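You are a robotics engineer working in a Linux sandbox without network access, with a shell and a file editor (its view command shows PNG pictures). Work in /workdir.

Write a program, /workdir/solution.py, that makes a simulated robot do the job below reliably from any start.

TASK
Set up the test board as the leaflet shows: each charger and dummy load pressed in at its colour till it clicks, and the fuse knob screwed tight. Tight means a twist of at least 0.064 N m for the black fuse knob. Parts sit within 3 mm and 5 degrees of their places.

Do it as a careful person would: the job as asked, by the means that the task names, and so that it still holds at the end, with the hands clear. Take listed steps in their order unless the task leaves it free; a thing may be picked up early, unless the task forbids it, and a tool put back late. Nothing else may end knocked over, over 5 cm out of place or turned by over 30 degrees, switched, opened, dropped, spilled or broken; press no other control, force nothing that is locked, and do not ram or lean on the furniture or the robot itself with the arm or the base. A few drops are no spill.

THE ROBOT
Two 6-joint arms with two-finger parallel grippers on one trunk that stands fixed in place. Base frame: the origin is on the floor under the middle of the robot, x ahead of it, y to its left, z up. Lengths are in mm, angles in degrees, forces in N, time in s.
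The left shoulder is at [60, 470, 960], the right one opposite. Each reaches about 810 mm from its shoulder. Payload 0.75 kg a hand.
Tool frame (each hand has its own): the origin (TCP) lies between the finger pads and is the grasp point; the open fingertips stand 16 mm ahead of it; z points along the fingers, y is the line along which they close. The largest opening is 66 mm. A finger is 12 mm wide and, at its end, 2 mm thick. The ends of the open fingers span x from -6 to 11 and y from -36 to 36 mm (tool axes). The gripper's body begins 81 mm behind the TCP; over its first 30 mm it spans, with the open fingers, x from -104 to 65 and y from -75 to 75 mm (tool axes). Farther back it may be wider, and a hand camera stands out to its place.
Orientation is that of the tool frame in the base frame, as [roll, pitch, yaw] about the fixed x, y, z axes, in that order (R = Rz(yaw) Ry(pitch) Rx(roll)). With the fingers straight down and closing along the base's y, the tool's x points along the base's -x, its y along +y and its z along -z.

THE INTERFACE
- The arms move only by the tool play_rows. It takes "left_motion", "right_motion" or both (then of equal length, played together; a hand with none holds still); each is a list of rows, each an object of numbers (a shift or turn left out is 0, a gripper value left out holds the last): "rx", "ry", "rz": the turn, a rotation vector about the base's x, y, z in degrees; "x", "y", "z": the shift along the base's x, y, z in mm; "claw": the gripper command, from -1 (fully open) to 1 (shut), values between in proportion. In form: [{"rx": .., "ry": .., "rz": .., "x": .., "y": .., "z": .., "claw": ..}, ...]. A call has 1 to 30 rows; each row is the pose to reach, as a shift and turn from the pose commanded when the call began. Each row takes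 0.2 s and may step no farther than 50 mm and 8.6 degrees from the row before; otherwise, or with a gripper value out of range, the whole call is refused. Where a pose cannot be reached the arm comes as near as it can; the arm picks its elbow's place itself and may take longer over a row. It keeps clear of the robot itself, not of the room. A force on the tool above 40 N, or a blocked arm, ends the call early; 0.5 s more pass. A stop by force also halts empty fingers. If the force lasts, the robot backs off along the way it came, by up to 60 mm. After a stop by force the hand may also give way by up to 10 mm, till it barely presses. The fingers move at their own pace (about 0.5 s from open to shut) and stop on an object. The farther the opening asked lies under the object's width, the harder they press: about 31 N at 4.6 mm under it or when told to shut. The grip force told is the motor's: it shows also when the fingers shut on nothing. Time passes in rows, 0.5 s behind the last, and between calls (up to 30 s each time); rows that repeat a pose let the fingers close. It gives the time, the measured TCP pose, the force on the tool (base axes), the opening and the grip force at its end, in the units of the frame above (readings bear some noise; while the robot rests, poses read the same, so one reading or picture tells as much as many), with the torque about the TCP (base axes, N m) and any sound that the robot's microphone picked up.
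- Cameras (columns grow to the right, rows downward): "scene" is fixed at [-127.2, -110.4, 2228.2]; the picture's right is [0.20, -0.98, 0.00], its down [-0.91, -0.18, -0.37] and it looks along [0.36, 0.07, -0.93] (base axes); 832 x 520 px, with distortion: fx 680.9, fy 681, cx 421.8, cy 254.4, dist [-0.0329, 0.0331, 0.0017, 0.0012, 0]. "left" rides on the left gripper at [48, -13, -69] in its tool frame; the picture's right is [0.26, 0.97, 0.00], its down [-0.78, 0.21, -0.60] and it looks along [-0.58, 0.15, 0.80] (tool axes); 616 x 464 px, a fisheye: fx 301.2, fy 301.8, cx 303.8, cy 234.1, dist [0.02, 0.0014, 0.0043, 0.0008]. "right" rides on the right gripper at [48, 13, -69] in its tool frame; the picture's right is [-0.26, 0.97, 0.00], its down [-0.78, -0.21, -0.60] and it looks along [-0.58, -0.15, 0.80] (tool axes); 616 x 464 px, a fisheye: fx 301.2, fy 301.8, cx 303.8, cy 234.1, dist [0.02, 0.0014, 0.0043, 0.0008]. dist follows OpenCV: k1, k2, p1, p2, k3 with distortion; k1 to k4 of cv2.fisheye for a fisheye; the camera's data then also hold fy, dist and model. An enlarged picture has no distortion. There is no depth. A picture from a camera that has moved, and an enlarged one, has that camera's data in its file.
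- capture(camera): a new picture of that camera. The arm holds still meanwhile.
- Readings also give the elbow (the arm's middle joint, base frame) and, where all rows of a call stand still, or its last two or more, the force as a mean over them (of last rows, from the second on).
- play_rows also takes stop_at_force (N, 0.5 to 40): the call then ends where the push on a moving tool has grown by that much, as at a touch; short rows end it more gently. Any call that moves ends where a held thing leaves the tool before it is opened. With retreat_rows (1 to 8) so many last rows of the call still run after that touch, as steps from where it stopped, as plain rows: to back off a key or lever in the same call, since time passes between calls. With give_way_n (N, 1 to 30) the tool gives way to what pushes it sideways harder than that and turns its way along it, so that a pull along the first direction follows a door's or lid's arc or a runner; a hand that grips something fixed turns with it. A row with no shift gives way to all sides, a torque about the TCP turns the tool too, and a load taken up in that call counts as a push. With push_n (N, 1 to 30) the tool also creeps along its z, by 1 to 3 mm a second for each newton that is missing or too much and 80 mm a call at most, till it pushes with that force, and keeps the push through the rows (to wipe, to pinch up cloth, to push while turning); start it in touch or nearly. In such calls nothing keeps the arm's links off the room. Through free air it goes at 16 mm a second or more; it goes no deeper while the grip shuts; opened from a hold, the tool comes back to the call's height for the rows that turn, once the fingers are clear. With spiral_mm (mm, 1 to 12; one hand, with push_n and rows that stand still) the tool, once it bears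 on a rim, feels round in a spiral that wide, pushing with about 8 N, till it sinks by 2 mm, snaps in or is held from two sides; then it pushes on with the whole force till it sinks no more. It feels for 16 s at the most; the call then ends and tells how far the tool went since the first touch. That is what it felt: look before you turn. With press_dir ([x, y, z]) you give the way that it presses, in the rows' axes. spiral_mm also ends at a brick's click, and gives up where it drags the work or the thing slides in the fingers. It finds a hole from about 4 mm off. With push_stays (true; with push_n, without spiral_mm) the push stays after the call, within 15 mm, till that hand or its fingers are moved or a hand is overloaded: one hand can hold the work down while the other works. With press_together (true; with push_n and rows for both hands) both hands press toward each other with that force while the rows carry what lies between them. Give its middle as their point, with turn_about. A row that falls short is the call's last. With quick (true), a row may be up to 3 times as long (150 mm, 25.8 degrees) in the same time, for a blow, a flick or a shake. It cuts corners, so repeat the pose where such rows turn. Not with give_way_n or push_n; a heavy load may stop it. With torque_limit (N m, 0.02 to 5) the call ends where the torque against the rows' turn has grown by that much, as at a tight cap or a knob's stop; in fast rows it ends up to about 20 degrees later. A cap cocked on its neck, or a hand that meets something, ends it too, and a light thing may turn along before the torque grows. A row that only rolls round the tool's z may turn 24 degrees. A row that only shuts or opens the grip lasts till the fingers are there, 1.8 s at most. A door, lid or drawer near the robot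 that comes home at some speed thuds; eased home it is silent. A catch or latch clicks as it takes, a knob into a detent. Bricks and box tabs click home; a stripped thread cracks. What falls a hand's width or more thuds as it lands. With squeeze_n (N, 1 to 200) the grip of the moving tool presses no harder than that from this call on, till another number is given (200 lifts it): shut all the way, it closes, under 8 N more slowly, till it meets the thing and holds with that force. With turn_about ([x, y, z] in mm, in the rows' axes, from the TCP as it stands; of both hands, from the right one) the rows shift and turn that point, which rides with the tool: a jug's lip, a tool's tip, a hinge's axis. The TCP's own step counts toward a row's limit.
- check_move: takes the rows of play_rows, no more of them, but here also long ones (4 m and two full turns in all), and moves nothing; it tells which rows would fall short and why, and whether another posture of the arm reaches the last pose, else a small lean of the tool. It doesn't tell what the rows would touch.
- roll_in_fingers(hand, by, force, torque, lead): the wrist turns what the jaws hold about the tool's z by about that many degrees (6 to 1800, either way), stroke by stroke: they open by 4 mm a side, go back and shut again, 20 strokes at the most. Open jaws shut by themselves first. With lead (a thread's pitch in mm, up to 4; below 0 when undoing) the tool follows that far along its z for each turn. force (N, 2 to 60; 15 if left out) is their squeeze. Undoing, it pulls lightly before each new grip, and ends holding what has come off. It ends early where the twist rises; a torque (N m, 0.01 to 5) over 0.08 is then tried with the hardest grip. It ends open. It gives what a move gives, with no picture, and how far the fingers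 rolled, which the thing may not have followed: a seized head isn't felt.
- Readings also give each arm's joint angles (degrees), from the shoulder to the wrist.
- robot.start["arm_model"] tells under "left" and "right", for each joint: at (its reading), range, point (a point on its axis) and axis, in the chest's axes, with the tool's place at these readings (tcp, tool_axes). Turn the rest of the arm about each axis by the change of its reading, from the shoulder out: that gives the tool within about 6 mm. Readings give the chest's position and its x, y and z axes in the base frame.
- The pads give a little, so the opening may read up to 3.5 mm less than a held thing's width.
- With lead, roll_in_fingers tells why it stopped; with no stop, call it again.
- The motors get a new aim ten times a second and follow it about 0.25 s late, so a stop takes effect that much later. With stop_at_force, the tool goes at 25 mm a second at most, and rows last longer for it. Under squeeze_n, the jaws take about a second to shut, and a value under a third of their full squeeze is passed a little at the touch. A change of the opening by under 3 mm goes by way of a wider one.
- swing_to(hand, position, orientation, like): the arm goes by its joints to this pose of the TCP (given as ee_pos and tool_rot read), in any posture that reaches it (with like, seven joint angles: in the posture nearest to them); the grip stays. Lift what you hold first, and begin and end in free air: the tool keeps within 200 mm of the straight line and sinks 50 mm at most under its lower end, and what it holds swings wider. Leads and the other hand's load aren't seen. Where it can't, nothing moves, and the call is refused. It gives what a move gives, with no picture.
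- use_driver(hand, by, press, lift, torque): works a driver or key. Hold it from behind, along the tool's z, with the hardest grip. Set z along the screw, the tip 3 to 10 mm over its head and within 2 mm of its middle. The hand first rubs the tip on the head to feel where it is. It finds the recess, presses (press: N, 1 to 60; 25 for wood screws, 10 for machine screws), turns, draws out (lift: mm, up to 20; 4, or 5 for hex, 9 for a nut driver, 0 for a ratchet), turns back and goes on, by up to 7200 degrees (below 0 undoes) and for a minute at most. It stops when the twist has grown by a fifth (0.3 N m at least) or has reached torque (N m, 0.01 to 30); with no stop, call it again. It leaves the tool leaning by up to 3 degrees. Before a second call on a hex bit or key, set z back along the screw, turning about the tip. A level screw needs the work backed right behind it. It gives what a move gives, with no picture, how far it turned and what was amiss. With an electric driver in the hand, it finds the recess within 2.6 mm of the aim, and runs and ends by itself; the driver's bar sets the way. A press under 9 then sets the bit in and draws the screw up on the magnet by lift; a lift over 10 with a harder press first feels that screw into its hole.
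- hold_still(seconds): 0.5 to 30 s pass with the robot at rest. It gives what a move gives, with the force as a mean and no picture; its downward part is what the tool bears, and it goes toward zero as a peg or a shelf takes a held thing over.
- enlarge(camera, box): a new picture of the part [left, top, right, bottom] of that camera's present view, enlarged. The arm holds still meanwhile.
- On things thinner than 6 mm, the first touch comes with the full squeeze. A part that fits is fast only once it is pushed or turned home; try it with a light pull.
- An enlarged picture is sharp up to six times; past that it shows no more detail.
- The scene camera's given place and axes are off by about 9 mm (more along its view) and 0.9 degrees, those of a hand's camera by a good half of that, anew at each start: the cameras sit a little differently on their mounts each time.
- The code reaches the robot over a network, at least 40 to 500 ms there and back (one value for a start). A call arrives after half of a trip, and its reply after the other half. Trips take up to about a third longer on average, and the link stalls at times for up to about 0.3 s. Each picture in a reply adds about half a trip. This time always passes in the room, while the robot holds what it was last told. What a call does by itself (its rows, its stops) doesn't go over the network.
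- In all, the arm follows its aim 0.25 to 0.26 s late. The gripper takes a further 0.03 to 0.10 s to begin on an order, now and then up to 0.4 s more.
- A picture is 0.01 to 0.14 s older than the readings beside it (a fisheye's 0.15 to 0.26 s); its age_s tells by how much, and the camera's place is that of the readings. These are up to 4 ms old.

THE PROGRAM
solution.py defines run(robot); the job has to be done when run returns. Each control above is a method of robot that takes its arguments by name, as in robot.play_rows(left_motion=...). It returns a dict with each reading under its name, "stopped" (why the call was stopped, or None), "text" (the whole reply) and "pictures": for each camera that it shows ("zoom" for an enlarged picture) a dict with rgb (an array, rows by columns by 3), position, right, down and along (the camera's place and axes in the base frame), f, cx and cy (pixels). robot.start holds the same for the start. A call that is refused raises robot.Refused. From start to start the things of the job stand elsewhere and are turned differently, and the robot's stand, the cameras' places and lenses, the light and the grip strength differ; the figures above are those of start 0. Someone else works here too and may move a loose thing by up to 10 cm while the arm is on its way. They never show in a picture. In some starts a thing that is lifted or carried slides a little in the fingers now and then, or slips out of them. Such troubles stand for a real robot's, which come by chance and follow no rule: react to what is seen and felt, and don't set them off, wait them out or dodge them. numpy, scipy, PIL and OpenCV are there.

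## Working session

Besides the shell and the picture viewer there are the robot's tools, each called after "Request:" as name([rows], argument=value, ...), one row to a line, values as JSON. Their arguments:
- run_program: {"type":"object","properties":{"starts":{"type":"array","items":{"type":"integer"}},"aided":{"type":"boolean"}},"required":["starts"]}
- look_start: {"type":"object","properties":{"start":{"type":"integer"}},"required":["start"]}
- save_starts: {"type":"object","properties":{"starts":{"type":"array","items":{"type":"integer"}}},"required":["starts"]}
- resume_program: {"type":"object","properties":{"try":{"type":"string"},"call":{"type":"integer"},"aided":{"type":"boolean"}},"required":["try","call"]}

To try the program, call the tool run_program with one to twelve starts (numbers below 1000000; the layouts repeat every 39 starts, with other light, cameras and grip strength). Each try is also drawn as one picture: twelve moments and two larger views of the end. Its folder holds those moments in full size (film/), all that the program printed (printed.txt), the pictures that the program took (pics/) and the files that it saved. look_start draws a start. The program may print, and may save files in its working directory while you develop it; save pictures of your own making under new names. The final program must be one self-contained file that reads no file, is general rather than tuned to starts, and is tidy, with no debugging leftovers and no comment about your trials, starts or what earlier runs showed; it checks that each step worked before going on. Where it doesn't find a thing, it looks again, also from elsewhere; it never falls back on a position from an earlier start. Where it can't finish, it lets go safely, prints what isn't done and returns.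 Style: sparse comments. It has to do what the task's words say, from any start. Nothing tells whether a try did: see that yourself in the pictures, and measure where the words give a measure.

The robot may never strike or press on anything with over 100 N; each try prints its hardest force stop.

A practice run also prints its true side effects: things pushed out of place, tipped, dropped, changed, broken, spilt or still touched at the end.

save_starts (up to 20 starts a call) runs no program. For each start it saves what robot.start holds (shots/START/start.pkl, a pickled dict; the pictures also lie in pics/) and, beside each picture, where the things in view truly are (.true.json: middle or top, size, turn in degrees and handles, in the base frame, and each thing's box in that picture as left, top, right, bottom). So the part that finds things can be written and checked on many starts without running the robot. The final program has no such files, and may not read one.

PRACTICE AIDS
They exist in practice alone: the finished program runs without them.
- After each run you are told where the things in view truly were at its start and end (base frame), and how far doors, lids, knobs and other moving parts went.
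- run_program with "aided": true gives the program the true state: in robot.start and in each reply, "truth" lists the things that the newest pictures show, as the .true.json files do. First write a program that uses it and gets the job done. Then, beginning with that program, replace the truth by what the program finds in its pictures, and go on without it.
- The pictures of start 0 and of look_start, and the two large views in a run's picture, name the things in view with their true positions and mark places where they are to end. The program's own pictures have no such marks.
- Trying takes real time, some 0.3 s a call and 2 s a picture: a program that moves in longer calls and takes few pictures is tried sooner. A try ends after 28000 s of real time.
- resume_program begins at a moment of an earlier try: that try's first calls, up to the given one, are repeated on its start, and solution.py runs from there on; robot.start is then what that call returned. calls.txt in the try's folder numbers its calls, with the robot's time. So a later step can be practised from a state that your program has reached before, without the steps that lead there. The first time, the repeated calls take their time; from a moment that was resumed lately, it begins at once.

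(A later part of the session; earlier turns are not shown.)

View /workdir/v/m0.png

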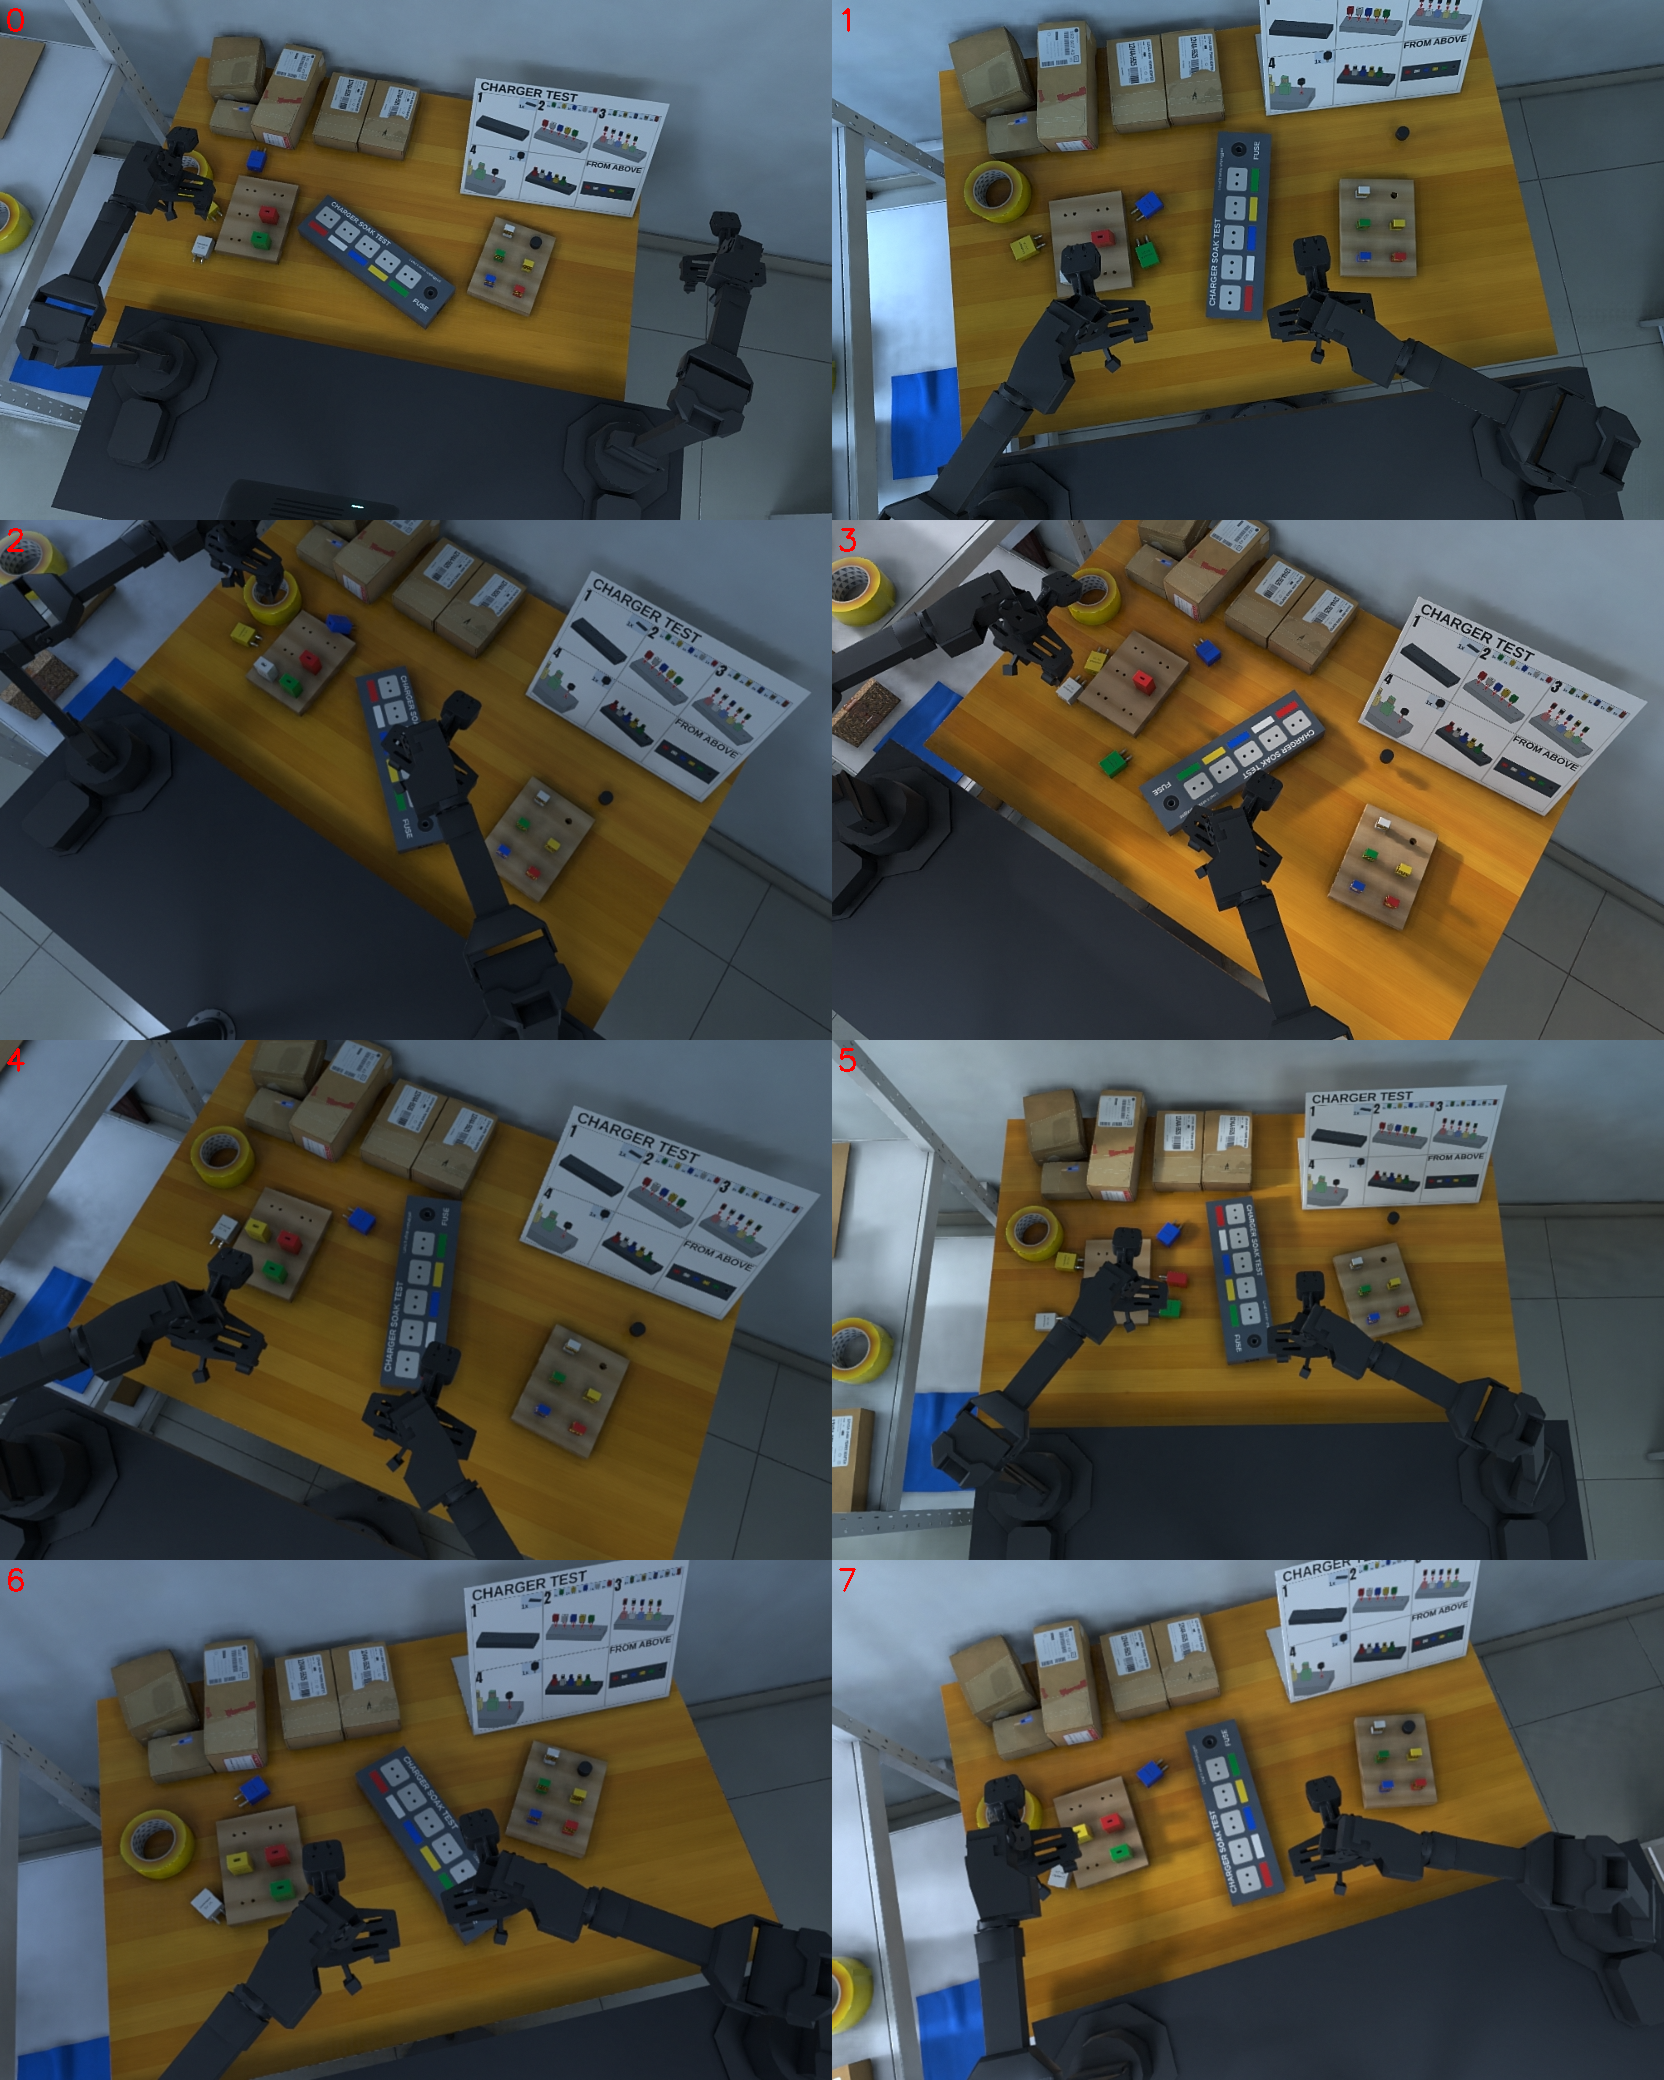

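```bash
cd /workdir; cat > solution.py <<'E'
def run(robot):
    for box in ([450,70,680,225],[290,185,460,335],[180,135,310,275],[465,210,565,320],[490,215,560,280]):
        r=robot.enlarge(camera="scene",box=box)
        p=r["pictures"]["zoom"]
        print({k:(v if k!='rgb' else v.shape) for k,v in p.items()}, r['time_s'] if 'time_s' in r else None, r['text'])
    r=robot.enlarge(camera="left",box=[170,70,400,300])
    p=r["pictures"]["zoom"]
    print({k:(v if k!='rgb' else v.shape) for k,v in p.items()}, r['text'])
    r=robot.play_rows(left_motion=[dict(z=-10)])
    print({k:v for k,v in r.items() if k!='pictures'}, r['pictures'].keys())
    r=robot.check_move(left_motion=[dict(x=500)])
    print({k:v for k,v in r.items() if k!='pictures'}, r['pictures'].keys())
    print([a for a in dir(robot) if not a.startswith('__')])
E
```

```text
(no output)
```

Request:
run_program(starts=[0])

```text
start 0: the program ran to its end; ended at 4 s after 8 calls; force stops 0; side effects: none; picture: runs/004_start0/film.png
truly, at the start (base frame, mm): test board middle [406.0, 100.0, 772.0], turned -117.0 degrees; red charger middle [460.0, 366.0, 788.0], turned -90.0 degrees; red dummy load middle [387.0, -234.0, 792.0], turned -101.0 degrees; white charger middle [356.0, 508.0, 762.0], turned 87.0 degrees; white dummy load middle [529.0, -191.0, 792.0], turned -101.0 degrees; blue charger middle [622.0, 448.0, 762.0], turned 88.0 degrees; blue dummy load middle [399.0, -167.0, 792.0], turned -101.0 degrees; yellow charger middle [462.0, 521.0, 762.0], turned 148.0 degrees; yellow dummy load middle [452.0, -246.0, 792.0], turned -101.0 degrees; green charger middle [394.0, 366.0, 788.0], turned -90.0 degrees; green dummy load middle [464.0, -179.0, 792.0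], turned -101.0 degrees; black fuse knob middle [517.0, -258.0, 775.0], turned -101.0 degrees; charger block middle [460.0, 400.0, 763.0], turned -90.0 degrees; free end of the full spare tape roll middle [274.0, 790.0, 984.0], turned to 0.0 degrees (shut -10.0, open 178.0); packing tape roll middle [535.0, 604.0, 774.0], turned -77.0 degrees; full spare tape roll middle [260.0, 850.0, 984.0], turned -90.0 degrees
truly, at the end (base frame, mm): test board middle [406.0, 100.0, 772.0], turned -117.0 degrees; red charger middle [460.0, 366.0, 788.0], turned -90.0 degrees; red dummy load middle [387.0, -234.0, 792.0], turned -101.0 degrees; white charger middle [356.0, 508.0, 762.0], turned 87.0 degrees; white dummy load middle [529.0, -191.0, 792.0], turned -101.0 degrees; blue charger middle [622.0, 448.0, 762.0], turned 88.0 degrees; blue dummy load middle [399.0, -167.0, 792.0], turned -101.0 degrees; yellow charger middle [462.0, 521.0, 762.0], turned 148.0 degrees; yellow dummy load middle [452.0, -246.0, 792.0], turned -101.0 degrees; green charger middle [394.0, 366.0, 788.0], turned -90.0 degrees; green dummy load middle [464.0, -179.0, 792.0], turned -101.0 degrees; black fuse knob middle [517.0, -258.0, 775.0], turned -101.0 degrees; charger block middle [460.0, 400.0, 763.0], turned -90.0 degrees; free end of the full spare tape roll middle [274.0, 790.0, 984.0], turned to 0.0 degrees (shut -10.0, open 178.0); packing tape roll middle [535.0, 604.0, 774.0], turned -77.0 degrees; full spare tape roll middle [260.0, 850.0, 984.0], turned -90.0 degrees
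truly, parts that move: free end of the full spare tape roll turns from -10 (shut) to 178 (open) degrees: 0 at the start, 0 to 0 on the way, 0 at the end
([-0.9116, -0.1845, -0.3673]), 'along': array([ 0.36  ,  0.0729, -0.9301]), 'f': 5420.9, 'cx': -406.2, 'cy': 314.5, 'age_s': 0.076, 'rgb': (518, 832, 3)} None 7.96 times; it has an f, cx and cy of its own
{'position': array([ 287.6,  431.2, 1121. ]), 'right': array([-0.2546,  0.967 ,  0.0041]), 'down': array([0.7875, 0.2048, 0.5813]), 'along': array([ 0.5613,  0.1512, -0.8137]), 'f': 689.7, 'cx': 363.5, 'cy': 448.8, 'age_s': 0.226, 'rgb': (616, 616, 3)} 2.29 times; it has an f, cx and cy of its own
{'stopped': None, 'text': "time_s: 3.9\nleft_ee_pos: [335.9, 442.7, 1044.2]\nleft_tool_rot: [-180.0, -0.6, 180.0]\nleft_ft_force: [3.9, -1.2, 4.0]\nleft_ft_torque: [0.1, 0.06, 0.07]\nleft_gripper_width: 66.1\nleft_grip_force: 0.0\nleft_joint angles: [5.6, -15.0, 0.0, 109.0, 0.1, 86.6, 5.5]\nleft_elbow: [40.7, 474.1, 1267.0]\nright_ee_pos: [402.6, -582.1, 967.0]\nright_tool_rot: [179.5, -1.5, 179.9]\nright_ft_force: [1.5, -0.9, 0.6]\nright_ft_torque: [-0.03, 0.08, 0.0]\nright_gripper_width: 65.7\nright_grip_force: 0.1\nright_joint angles: [-18.1, 3.9, 0.0, 103.3, 0.0, 74.5, -18.0]\nright_elbow: [135.5, -495.5, 1256.3]\nleft joints allow a turn about the tool's z of: [180.0, -170.0]\nchest position: [-0.0, 0.1, 959.9]\nchest axes: [[1.0, 0.0, 0.0], [0.0, 1.0, 0.0], [0.0, 0.0, 1.0]]", 'time_s': 3.9, 'left_ee_pos': [335.9, 442.7, 1044.2], 'left_tool_rot': [-180.0, -0.6, 180.0], 'left_ft_force': [3.9, -1.2, 4.0], 'left_ft_torque': [0.1, 0.06, 0.07], 'left_gripper_width': 66.1, 'left_grip_force': 0.0, 'left_joint angles': [5.6, -15.0, 0.0, 109.0, 0.1, 86.6, 5.5], 'left_elbow': [40.7, 474.1, 1267.0], 'right_ee_pos': [402.6, -582.1,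 967.0], 'right_tool_rot': [179.5, -1.5, 179.9], 'right_ft_force': [1.5, -0.9, 0.6], 'right_ft_torque': [-0.03, 0.08, 0.0], 'right_gripper_width': 65.7, 'right_grip_force': 0.1, 'right_joint angles': [-18.1, 3.9, 0.0, 103.3, 0.0, 74.5, -18.0], 'right_elbow': [135.5, -495.5, 1256.3], "left joints allow a turn about the tool's z of": [180.0, -170.0], 'chest position': [-0.0, 0.1, 959.9], 'chest axes': [[1.0, 0.0, 0.0], [0.0, 1.0, 0.0], [0.0, 0.0, 1.0]]} dict_keys([])
{'stopped': None, 'text': 'left hand would fall short: row 1 (row 1: the arm is stretched; short by 242.0 mm and 0.0 degrees; no clear posture reaches the last pose from here)', 'left hand would fall short': 'row 1 (row 1: the arm is stretched; short by 242.0 mm and 0.0 degrees; no clear posture reaches the last pose from here)'} dict_keys([])
['Refused', '_answer', '_n', 'start']
```

```bash
cd /workdir; ls -R runs/004_start0; cat runs/004_start0/calls.txt
```

```text
runs/004_start0:
calls.txt
film
film.png
pics
printed.txt
solution.py

runs/004_start0/film:
00_0s.png
01_0s.png
02_0s.png
03_0s.png
04_0s.png
05_0s.png
06_4s.png
07_4s.png
08_4s.png
09_4s.png
10_4s.png
11_4s.png

runs/004_start0/pics:
000_left.json
000_left.png
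000_right.json
000_right.png
000_scene.json
000_scene.png
001_zoom.json
001_zoom.png
002_zoom.json
002_zoom.png
003_zoom.json
003_zoom.png
004_zoom.json
004_zoom.png
005_zoom.json
005_zoom.png
006_zoom.json
006_zoom.png
1 0.3 s enlarge
2 0.7 s enlarge
3 1.2 s enlarge
4 1.7 s enlarge
5 2.2 s enlarge
6 2.7 s enlarge
7 3.9 s play_rows
8 4.2 s check_move
```

View /workdir/runs/004_start0/pics/001_zoom.png

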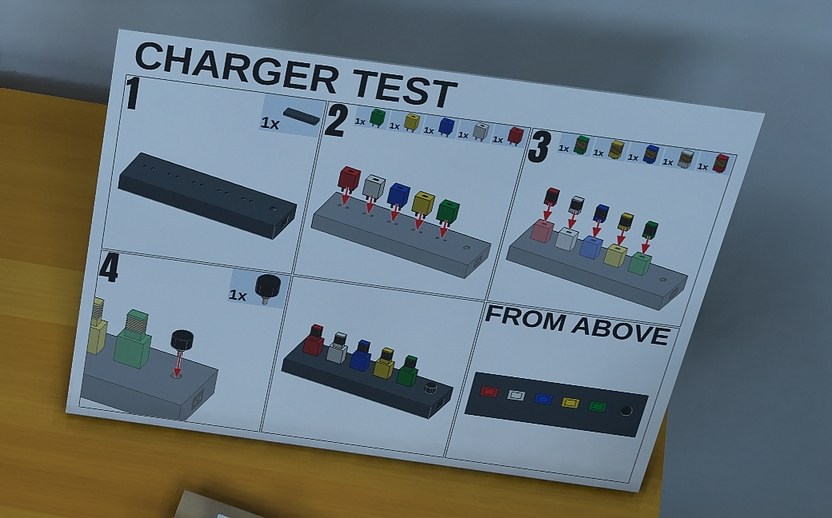

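View /workdir/runs/004_start0/pics/002_zoom.png

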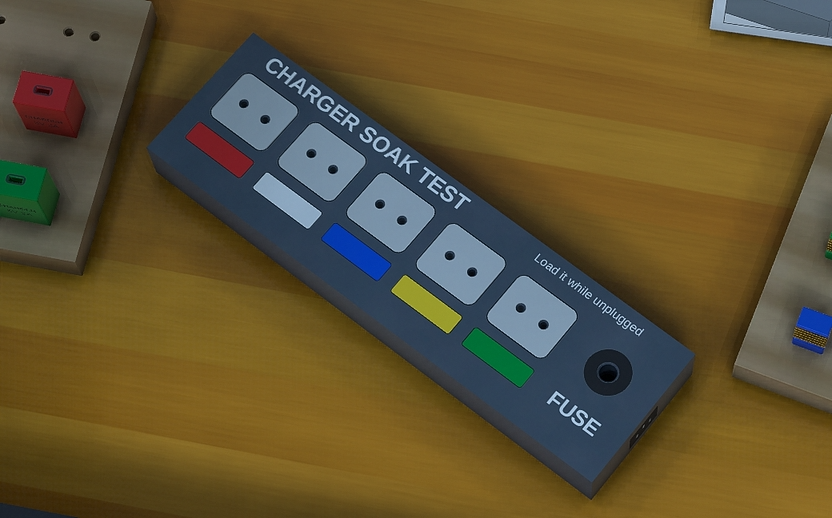

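View /workdir/runs/004_start0/pics/004_zoom.png

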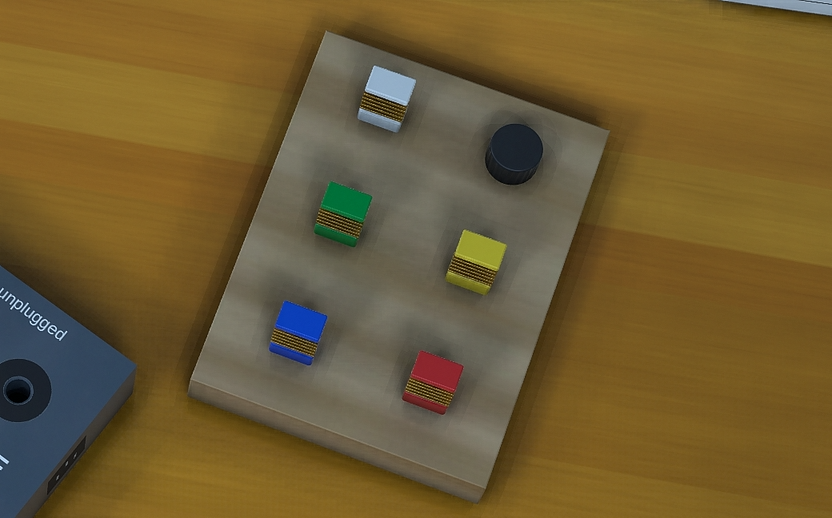

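View /workdir/runs/004_start0/pics/006_zoom.png

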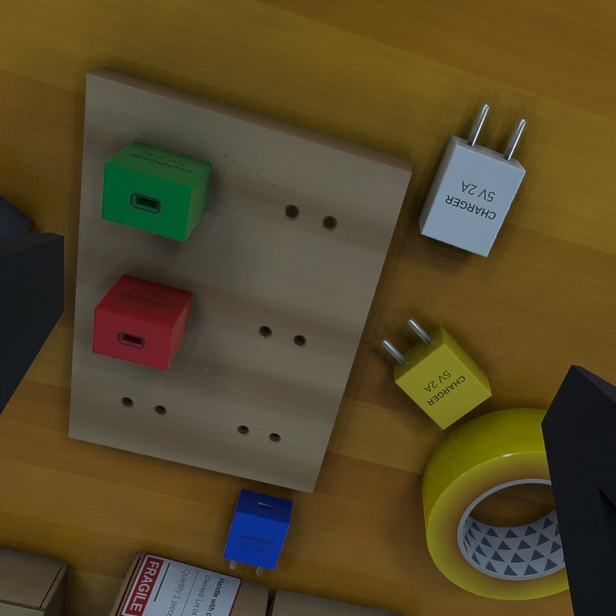

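```bash
mkdir -p /workdir/dev; cd /workdir/dev; cat > reach.py <<'E'
import json,pickle,numpy as np,cv2
p=json.load(open('../runs/004_start0/pics/002_zoom.json'))
def bp(u,v,z):
    d=np.array(p['along'])+np.array(p['right'])*(u-p['cx'])/p['f']+np.array(p['down'])*(v-p['cy'])/p['f']
    o=np.array(p['position']); return o+d*(z-o[2])/d[2]
C=np.array([bp(*q,795) for q in [(255,34),(694,355),(591,484),(148,152)]])
c=C.mean(0); ax=(C[1]+C[2]-C[0]-C[3]); ax/=np.linalg.norm(ax); ay=np.cross([0,0,1],ax)
print(c,np.degrees(np.arctan2(ax[1],ax[0])))
for q in [(255,34),(694,355),(591,484),(148,152),(243.5,103),(265,119),(311,153),(333,169),(380,204),(402,220),(450,255.5),(472,272),(521,308),(543.5,324.5),(608,372),(219,150),(497,357)]:
    w=bp(*q,795)-c; print(q,round(w@ax,1),round(w@ay,1))
for s in range(39):
    T={}
    for cam in ['scene','left','right']:
        for t in json.load(open(f'../shots/{s}/pics/000_{cam}.true.json'))['things']: T[t['name']]=t
    b=T['test board']; a=np.radians(b['yaw']); o=[]
    for x in [-140,-84,-28,28,84,150]:
        w=np.array(b['centre'][:2])+x*np.array([np.cos(a),np.sin(a)])
        o.append('%d/%d'%(np.hypot(*(w-[60,470])),np.hypot(*(w-[60,-470]))))
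    print(s,b['yaw'],' '.join(o))
E
python3 reach.py
```

```text
[398.86431442 103.9815712  795.        ] -116.46518585056393
(255, 34) -187.1 55.1
(694, 355) 186.5 54.3
(591, 484) 186.7 -54.3
(148, 152) -186.1 -55.1
(243.5, 103) -159.4 11.2
(265, 119) -140.3 11.1
(311, 153) -99.9 11.1
(333, 169) -80.9 11.2
(380, 204) -40.2 11.0
(402, 220) -21.5 11.2
(450, 255.5) 19.2 11.1
(472, 272) 37.8 11.0
(521, 308) 78.6 11.0
(543.5, 324.5) 97.1 11.1
(608, 372) 149.8 11.1
(219, 150) -149.7 -24.9
(497, 357) 87.2 -24.7
0 -117.0 477/806 484/750 497/694 516/638 540/583 575/517
1 -12.0 571/606 615/631 661/660 709/691 757/726 816/770
2 -131.0 545/753 544/697 548/641 558/586 573/530 598/465
3 157.0 780/733 727/706 674/683 622/663 571/647 511/635
4 16.0 634/630 660/678 690/728 723/778 759/829 804/890
5 -173.0 704/810 662/765 622/722 586/681 552/643 517/601
6 -160.0 747/786 717/734 690/682 667/630 648/580 632/522
7 -1.0 426/666 464/690 506/717 550/748 596/781 652/823
8 -28.0 398/656 449/651 501/651 553/656 607/665 670/682
9 152.0 713/707 659/689 605/675 551/666 498/661 437/661
10 -84.0 562/744 602/704 645/666 689/631 735/599 791/566
11 -78.0 546/739 590/702 636/668 683/637 732/610 791/583
12 -174.0 657/780 616/738 577/698 541/660 509/626 477/589
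13 -70.0 499/701 549/668 601/638 653/611 706/588 768/567
14 68.0 753/565 726/614 702/664 682/714 666/766 653/827
15 25.0 622/562 635/613 652/665 673/717 698/770 732/833
16 -176.0 745/782 703/737 663/694 626/653 592/614 556/572
17 -144.0 687/774 672/718 661/663 654/608 653/553 657/488
18 32.0 653/510 654/564 661/619 672/673 687/728 711/793
19 178.0 694/718 652/680 611/644 573/611 538/581 501/552
20 12.0 589/542 611/585 636/629 666/676 699/723 741/781
21 164.0 762/832 709/802 655/774 603/750 551/729 491/709
22 -175.0 643/779 601/739 561/700 525/665 492/632 459/598
23 28.0 614/543 622/595 634/647 651/700 673/754 703/817
24 -143.0 645/725 634/670 628/615 628/560 632/505 643/442
25 -149.0 680/720 664/666 653/612 646/558 644/504 648/442
26 50.0 676/619 669/675 668/730 671/786 678/842 693/908
27 147.0 714/734 658/721 603/712 547/708 492/708 427/713
28 -144.0 724/842 704/787 688/731 676/676 669/620 666/555
29 -136.0 640/810 629/754 622/698 621/643 625/587 635/521
30 -87.0 565/757 602/715 642/675 684/637 728/603 782/566
31 177.0 695/760 649/723 605/688 564/655 525/626 483/597
32 37.0 614/465 605/518 601/572 602/627 609/681 623/746
33 -174.0 750/771 710/724 673/680 638/637 606/596 574/551
34 173.0 777/720 731/680 687/643 645/608 606/577 562/546
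35 145.0 723/598 670/585 616/578 563/576 511/580 451/591
36 148.0 791/626 737/605 684/589 632/577 580/571 520/571
37 164.0 678/748 626/722 576/700 526/681 477/667 423/655
38 159.0 724/758 670/733 617/712 565/695 513/682 454/672
```

```bash
cd /workdir/dev; cat > base0.py <<'E'
import numpy as np, cv2, pickle, json
from scipy.spatial.transform import Rotation as Rot
def rv(v): return Rot.from_rotvec(np.radians(v)).as_matrix()
def vr(R): return np.degrees(Rot.from_matrix(R).as_rotvec())
def rpy(a): return Rot.from_euler('xyz',a,degrees=True).as_matrix()
DOWN=np.diag([-1.,1,-1])
def tool(yaw=0,tilt=0):
    # tilt>0: fingers point outward (along yaw)
    return rv([0,0,yaw])@rv([0,-tilt,0])@DOWN
class Arm:
    def __init__(s,robot,side):
        s.r=robot; s.side=side; s.take(robot.start); s.cp=s.p.copy(); s.cR=s.R.copy(); s.log=[]
    def take(s,r):
        s.last=r; s.p=np.array(r[s.side+'_ee_pos']); s.R=rpy(r[s.side+'_tool_rot']); s.f=np.array(r[s.side+'_ft_force']); s.w=r[s.side+'_gripper_width']; s.q=np.array(r[s.side+'_joint angles'])
    def rows(s,rows,**k):
        r=s.r.play_rows(**{s.side+'_motion':rows},**k); s.take(r)
        l=rows[-1]; s.cp=s.cp+[l.get(a,0) for a in 'xyz']; s.cR=rv([l.get('r'+a,0) for a in 'xyz'])@s.cR
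        s.log.append(dict(cp=s.cp.copy(),cR=s.cR.copy(),p=s.p,R=s.R,q=s.q,f=s.f,st=r['stopped']))
        if r['stopped']: print('STOP',r['stopped'])
        return r
    def rel(s,d=(0,0,0),w=(0,0,0),n=None,hold=0,claw=None,step=30,**k):
        d=np.array(d,float); w=np.array(w,float)
        n=n or max(1,int(np.ceil(max(np.linalg.norm(d)/step,np.linalg.norm(w)/7))))
        rows=[]
        for i in list(range(1,n+1))+[n]*hold:
            t=i/n; row=dict(zip(['x','y','z','rx','ry','rz'],map(float,np.r_[d*t,w*t])))
            if claw is not None: row['claw']=claw
            rows.append(row)
        return s.rows(rows,**k)
    def cmd(s,p,R,**k): return s.rel(np.array(p)-s.cp,vr(R@s.cR.T),**k)
    def go(s,p,R,it=2,**k):
        for i in range(it): r=s.rel(np.array(p)-s.p,vr(R@s.R.T),**k)
        return r
    def show(s,t=''):
        print(t,s.side,'p',s.p,'dp',(s.p-s.cp).round(1),'dR',vr(s.R@s.cR.T).round(1),'f',s.f,'w',s.w,'q',s.q, s.last.get('sound',''))
E
cat > e1.py <<'E'
def run(robot):
    import os
    print(os.getcwd(), os.listdir('.'))
    L=Arm(robot,'left'); R=Arm(robot,'right')
    L.go([410,380,880],tool(0,0)); L.show()
    robot.capture(camera='left'); robot.enlarge(camera='left',box=[150,30,460,340])
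    L.go([356,508,820],tool(0,0)); L.show()
    robot.enlarge(camera='left',box=[150,30,460,340])
    R.go([480,-230,900],tool(20,0)); R.show()
    robot.capture(camera='right'); robot.enlarge(camera='right',box=[150,30,460,340])
    R.go([330,-60,880],tool(50,0)); R.show()
    robot.enlarge(camera='right',box=[150,30,460,340])
    # friction
    L.go([400,300,950],tool(-20,0)); L.show()
    for ax in range(3):
        for d in [2]*8+[-2]*16+[2]*8:
            v=np.zeros(3); v[ax]=d; L.rel(v)
    pickle.dump((L.log,R.log),open('log.pkl','wb'))
    # push the board
    R.go([330,-60,880],tool(50,0),claw=1)
    b=np.array([406,100,0.]); ax=np.array([np.cos(np.radians(-117)),np.sin(np.radians(-117)),0]); ay=np.cross([0,0,1],ax)
    p=b+ax*150+ay*85
    R.go(p+[0,0,860],tool(40,0)); R.go(p+[0,0,790],tool(40,0)); R.show()
    for i in range(8):
        R.rel(-ay*15,n=3); R.show('push')
    R.rel(ay*20); R.rel([0,0,100])
E
cat base0.py e1.py > ../solution.py
```

```text
(no output)
```

Request:
run_program(starts=[0])

```text
start 0: the program ran to its end; ended at 142 s after 128 calls; force stops 0; side effects: none; picture: runs/005_start0/film.png
truly, at the start (base frame, mm): test board middle [406.0, 100.0, 772.0], turned -117.0 degrees; red charger middle [460.0, 366.0, 788.0], turned -90.0 degrees; red dummy load middle [387.0, -234.0, 792.0], turned -101.0 degrees; white charger middle [356.0, 508.0, 762.0], turned 87.0 degrees; white dummy load middle [529.0, -191.0, 792.0], turned -101.0 degrees; blue charger middle [622.0, 448.0, 762.0], turned 88.0 degrees; blue dummy load middle [399.0, -167.0, 792.0], turned -101.0 degrees; yellow charger middle [462.0, 521.0, 762.0], turned 148.0 degrees; yellow dummy load middle [452.0, -246.0, 792.0], turned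 -101.0 degrees; green charger middle [394.0, 366.0, 788.0], turned -90.0 degrees; green dummy load middle [464.0, -179.0, 792.0], turned -101.0 degrees; black fuse knob middle [517.0, -258.0, 775.0], turned -101.0 degrees; charger block middle [460.0, 400.0, 763.0], turned -90.0 degrees; free end of the full spare tape roll middle [274.0, 790.0, 984.0], turned to 0.0 degrees (shut -10.0, open 178.0); packing tape roll middle [535.0, 604.0, 774.0], turned -77.0 degrees; full spare tape roll middle [260.0, 850.0, 984.0], turned -90.0 degrees
truly, at the end (base frame, mm): test board middle [398.0, 104.0, 772.0], turned -120.0 degrees; red charger middle [460.0, 366.0, 788.0], turned -90.0 degrees; red dummy load middle [387.0, -234.0, 792.0], turned -101.0 degrees; white charger middle [356.0, 508.0, 762.0], turned 87.0 degrees; white dummy load middle [529.0, -191.0, 792.0], turned -101.0 degrees; blue charger middle [622.0, 448.0, 762.0], turned 88.0 degrees; blue dummy load middle [399.0, -167.0, 792.0], turned -101.0 degrees; yellow charger middle [462.0, 521.0, 762.0], turned 148.0 degrees; yellow dummy load middle [452.0, -246.0, 792.0], turned -101.0 degrees; green charger middle [394.0, 366.0, 788.0], turned -90.0 degrees; green dummy load middle [464.0, -179.0, 792.0], turned -101.0 degrees; black fuse knob middle [517.0, -258.0, 775.0], turned -101.0 degrees; load block middle [458.0, -212.0, 763.0], turned -101.0 degrees; charger block middle [460.0, 400.0, 763.0], turned -90.0 degrees; packing tape roll middle [535.0, 604.0, 774.0], turned -77.0 degrees; test leaflet middle [729.0, -268.0, 883.0], turned -88.0 degrees
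truly, parts that move: free end of the full spare tape roll turns from -10 (shut) to 178 (open) degrees: 0 at the start, 0 to 0 on the way, 0 at the end; small flat box lid turns from 0 (shut) to 170 (open) degrees: -0 at the start, -0 to -0 on the way, -0 at the end; flat adapter box lid turns from 0 (shut) to 170 (open) degrees: -0 at the start, -0 to -0 on the way, -0 at the end
/workdir/runs/005_start0 ['.link', 'solution.py', 'printed.txt', 'pics']
 left p [408.3 379.2 878.3] dp [-5.5  3.7 -1.2] dR [ 0.   0.3 -0.1] f [-8.1  3.9 -0.1] w 66.1 q [ 14.6  10.    0.  113.8   0.   56.2  14.3] 
 left p [355.4 507.2 818.4] dp [-0.3 -2.8  0.2] dR [-0.2 -0.5 -0.2] f [ 3.7 -1.3 -0.2] w 66.1 q [ -7.3   8.6   0.  131.3   0.2  39.9  -7.5] 
 right p [ 480.8 -230.7  900.1] dp [-1.6 -4.8 -2.2] dR [-0.8 -0.1  0. ] f [-9.1 -4.9 -0.7] w 65.7 q [29.7 29.3  0.  78.7 -0.2 72.   9.8] 
 right p [331.3 -60.8 880.3] dp [ 0.9 -6.6 -1.4] dR [-0.3 -0.3 -0.4] f [-5.5 -8.   0.6] w 65.7 q [56.4 31.8  0.  78.3  0.2 69.8  6.4] 
 left p [399.6 300.7 950. ] dp [-4.1  4.4 -2.7] dR [0.2 0.6 0.1] f [-7.6  5.8 -1.6] w 66.1 q [ 2.66e+01  7.40e+00  0.00e+00  1.02e+02 -1.00e-01  7.09e+01  6.80e+00] 
 right p [413.3 -72.5 788.1] dp [-2.  -0.9  0. ] dR [-0.1 -0.7  0.3] f [0.2 2.5 2. ] w 0.0 q [48.4 47.4  0.  68.5  0.  63.9  8.4] 
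push right p [408.5 -72.5 784.4] dp [ 6.5 -7.7 -3.7] dR [-0.5 -0.7 -0.5] f [9.  6.8 2.2] w 0.0 q [48.8 47.4  0.  69.4 -0.2 63.3  9.7] 
push right p [408.7 -73.5 784.5] dp [ 20.1 -15.6  -3.6] dR [-0.2 -1.2 -2. ] f [14.5  8.1  0.6] w 0.0 q [48.8 46.9  0.  70.4 -0.5 62.2 11.4] 
push right p [407.8 -75.2 784.9] dp [ 32.5 -24.1  -3.2] dR [-0.3 -1.7 -3.1] f [17.3  7.  -0.5] w 0.0 q [49.  46.3  0.  71.4 -1.  61.6 13. ] 
push right p [404.1 -75.7 786.7] dp [ 42.2 -31.4  -1.4] dR [-0.6 -2.1 -3.9] f [19.7  3.7  1.1] w 0.0 q [49.4 45.6  0.  72.4 -1.6 61.2 14.4] 
push right p [399.5 -74.7 788.3] dp [ 51.  -37.2   0.2] dR [-0.9 -2.3 -4.6] f [20.3 -1.3  3.7] w 0.0 q [50.  45.   0.  73.2 -2.  61.1 15.9] 
push right p [394.1 -72.7 790.3] dp [ 58.9 -42.    2.2] dR [-1.1 -2.6 -5.3] f [20.1 -3.8  5.8] w 0.0 q [50.7 44.5  0.  73.8 -2.3 61.1 17.6] 
STOP stopped in row 3 (right hand): the arm was blocked (hand on something outside); the commanded pose is now the measured one
push right p [389.  -69.3 791.3] dp [ 67.2 -45.4   3.2] dR [-1.2 -2.6 -6. ] f [ 0.   1.3 -0.2] w 0.0 q [51.4 44.4  0.  73.9 -2.5 61.3 19. ] 
push right p [389.  -70.6 790.7] dp [ 80.6 -53.5   2.6] dR [-1.2 -3.  -6.9] f [10.6  7.  -0.4] w 0.0 q [51.4 44.1  0.  74.5 -2.8 60.7 20.1]
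```

```bash
cd /workdir/runs/005_start0/pics; ls *.png; python3 -c "
import cv2,numpy as np,glob
f=sorted(glob.glob('*zoom.png'))
ims=[cv2.imread(x) for x in f]
cv2.imwrite('/workdir/v/a.png',np.vstack([np.hstack(ims[:2]),np.hstack(ims[2:4])]))"
```

```text
000_left.png
000_right.png
000_scene.png
003_left.png
004_zoom.png
008_zoom.png
012_right.png
013_zoom.png
016_zoom.png
```

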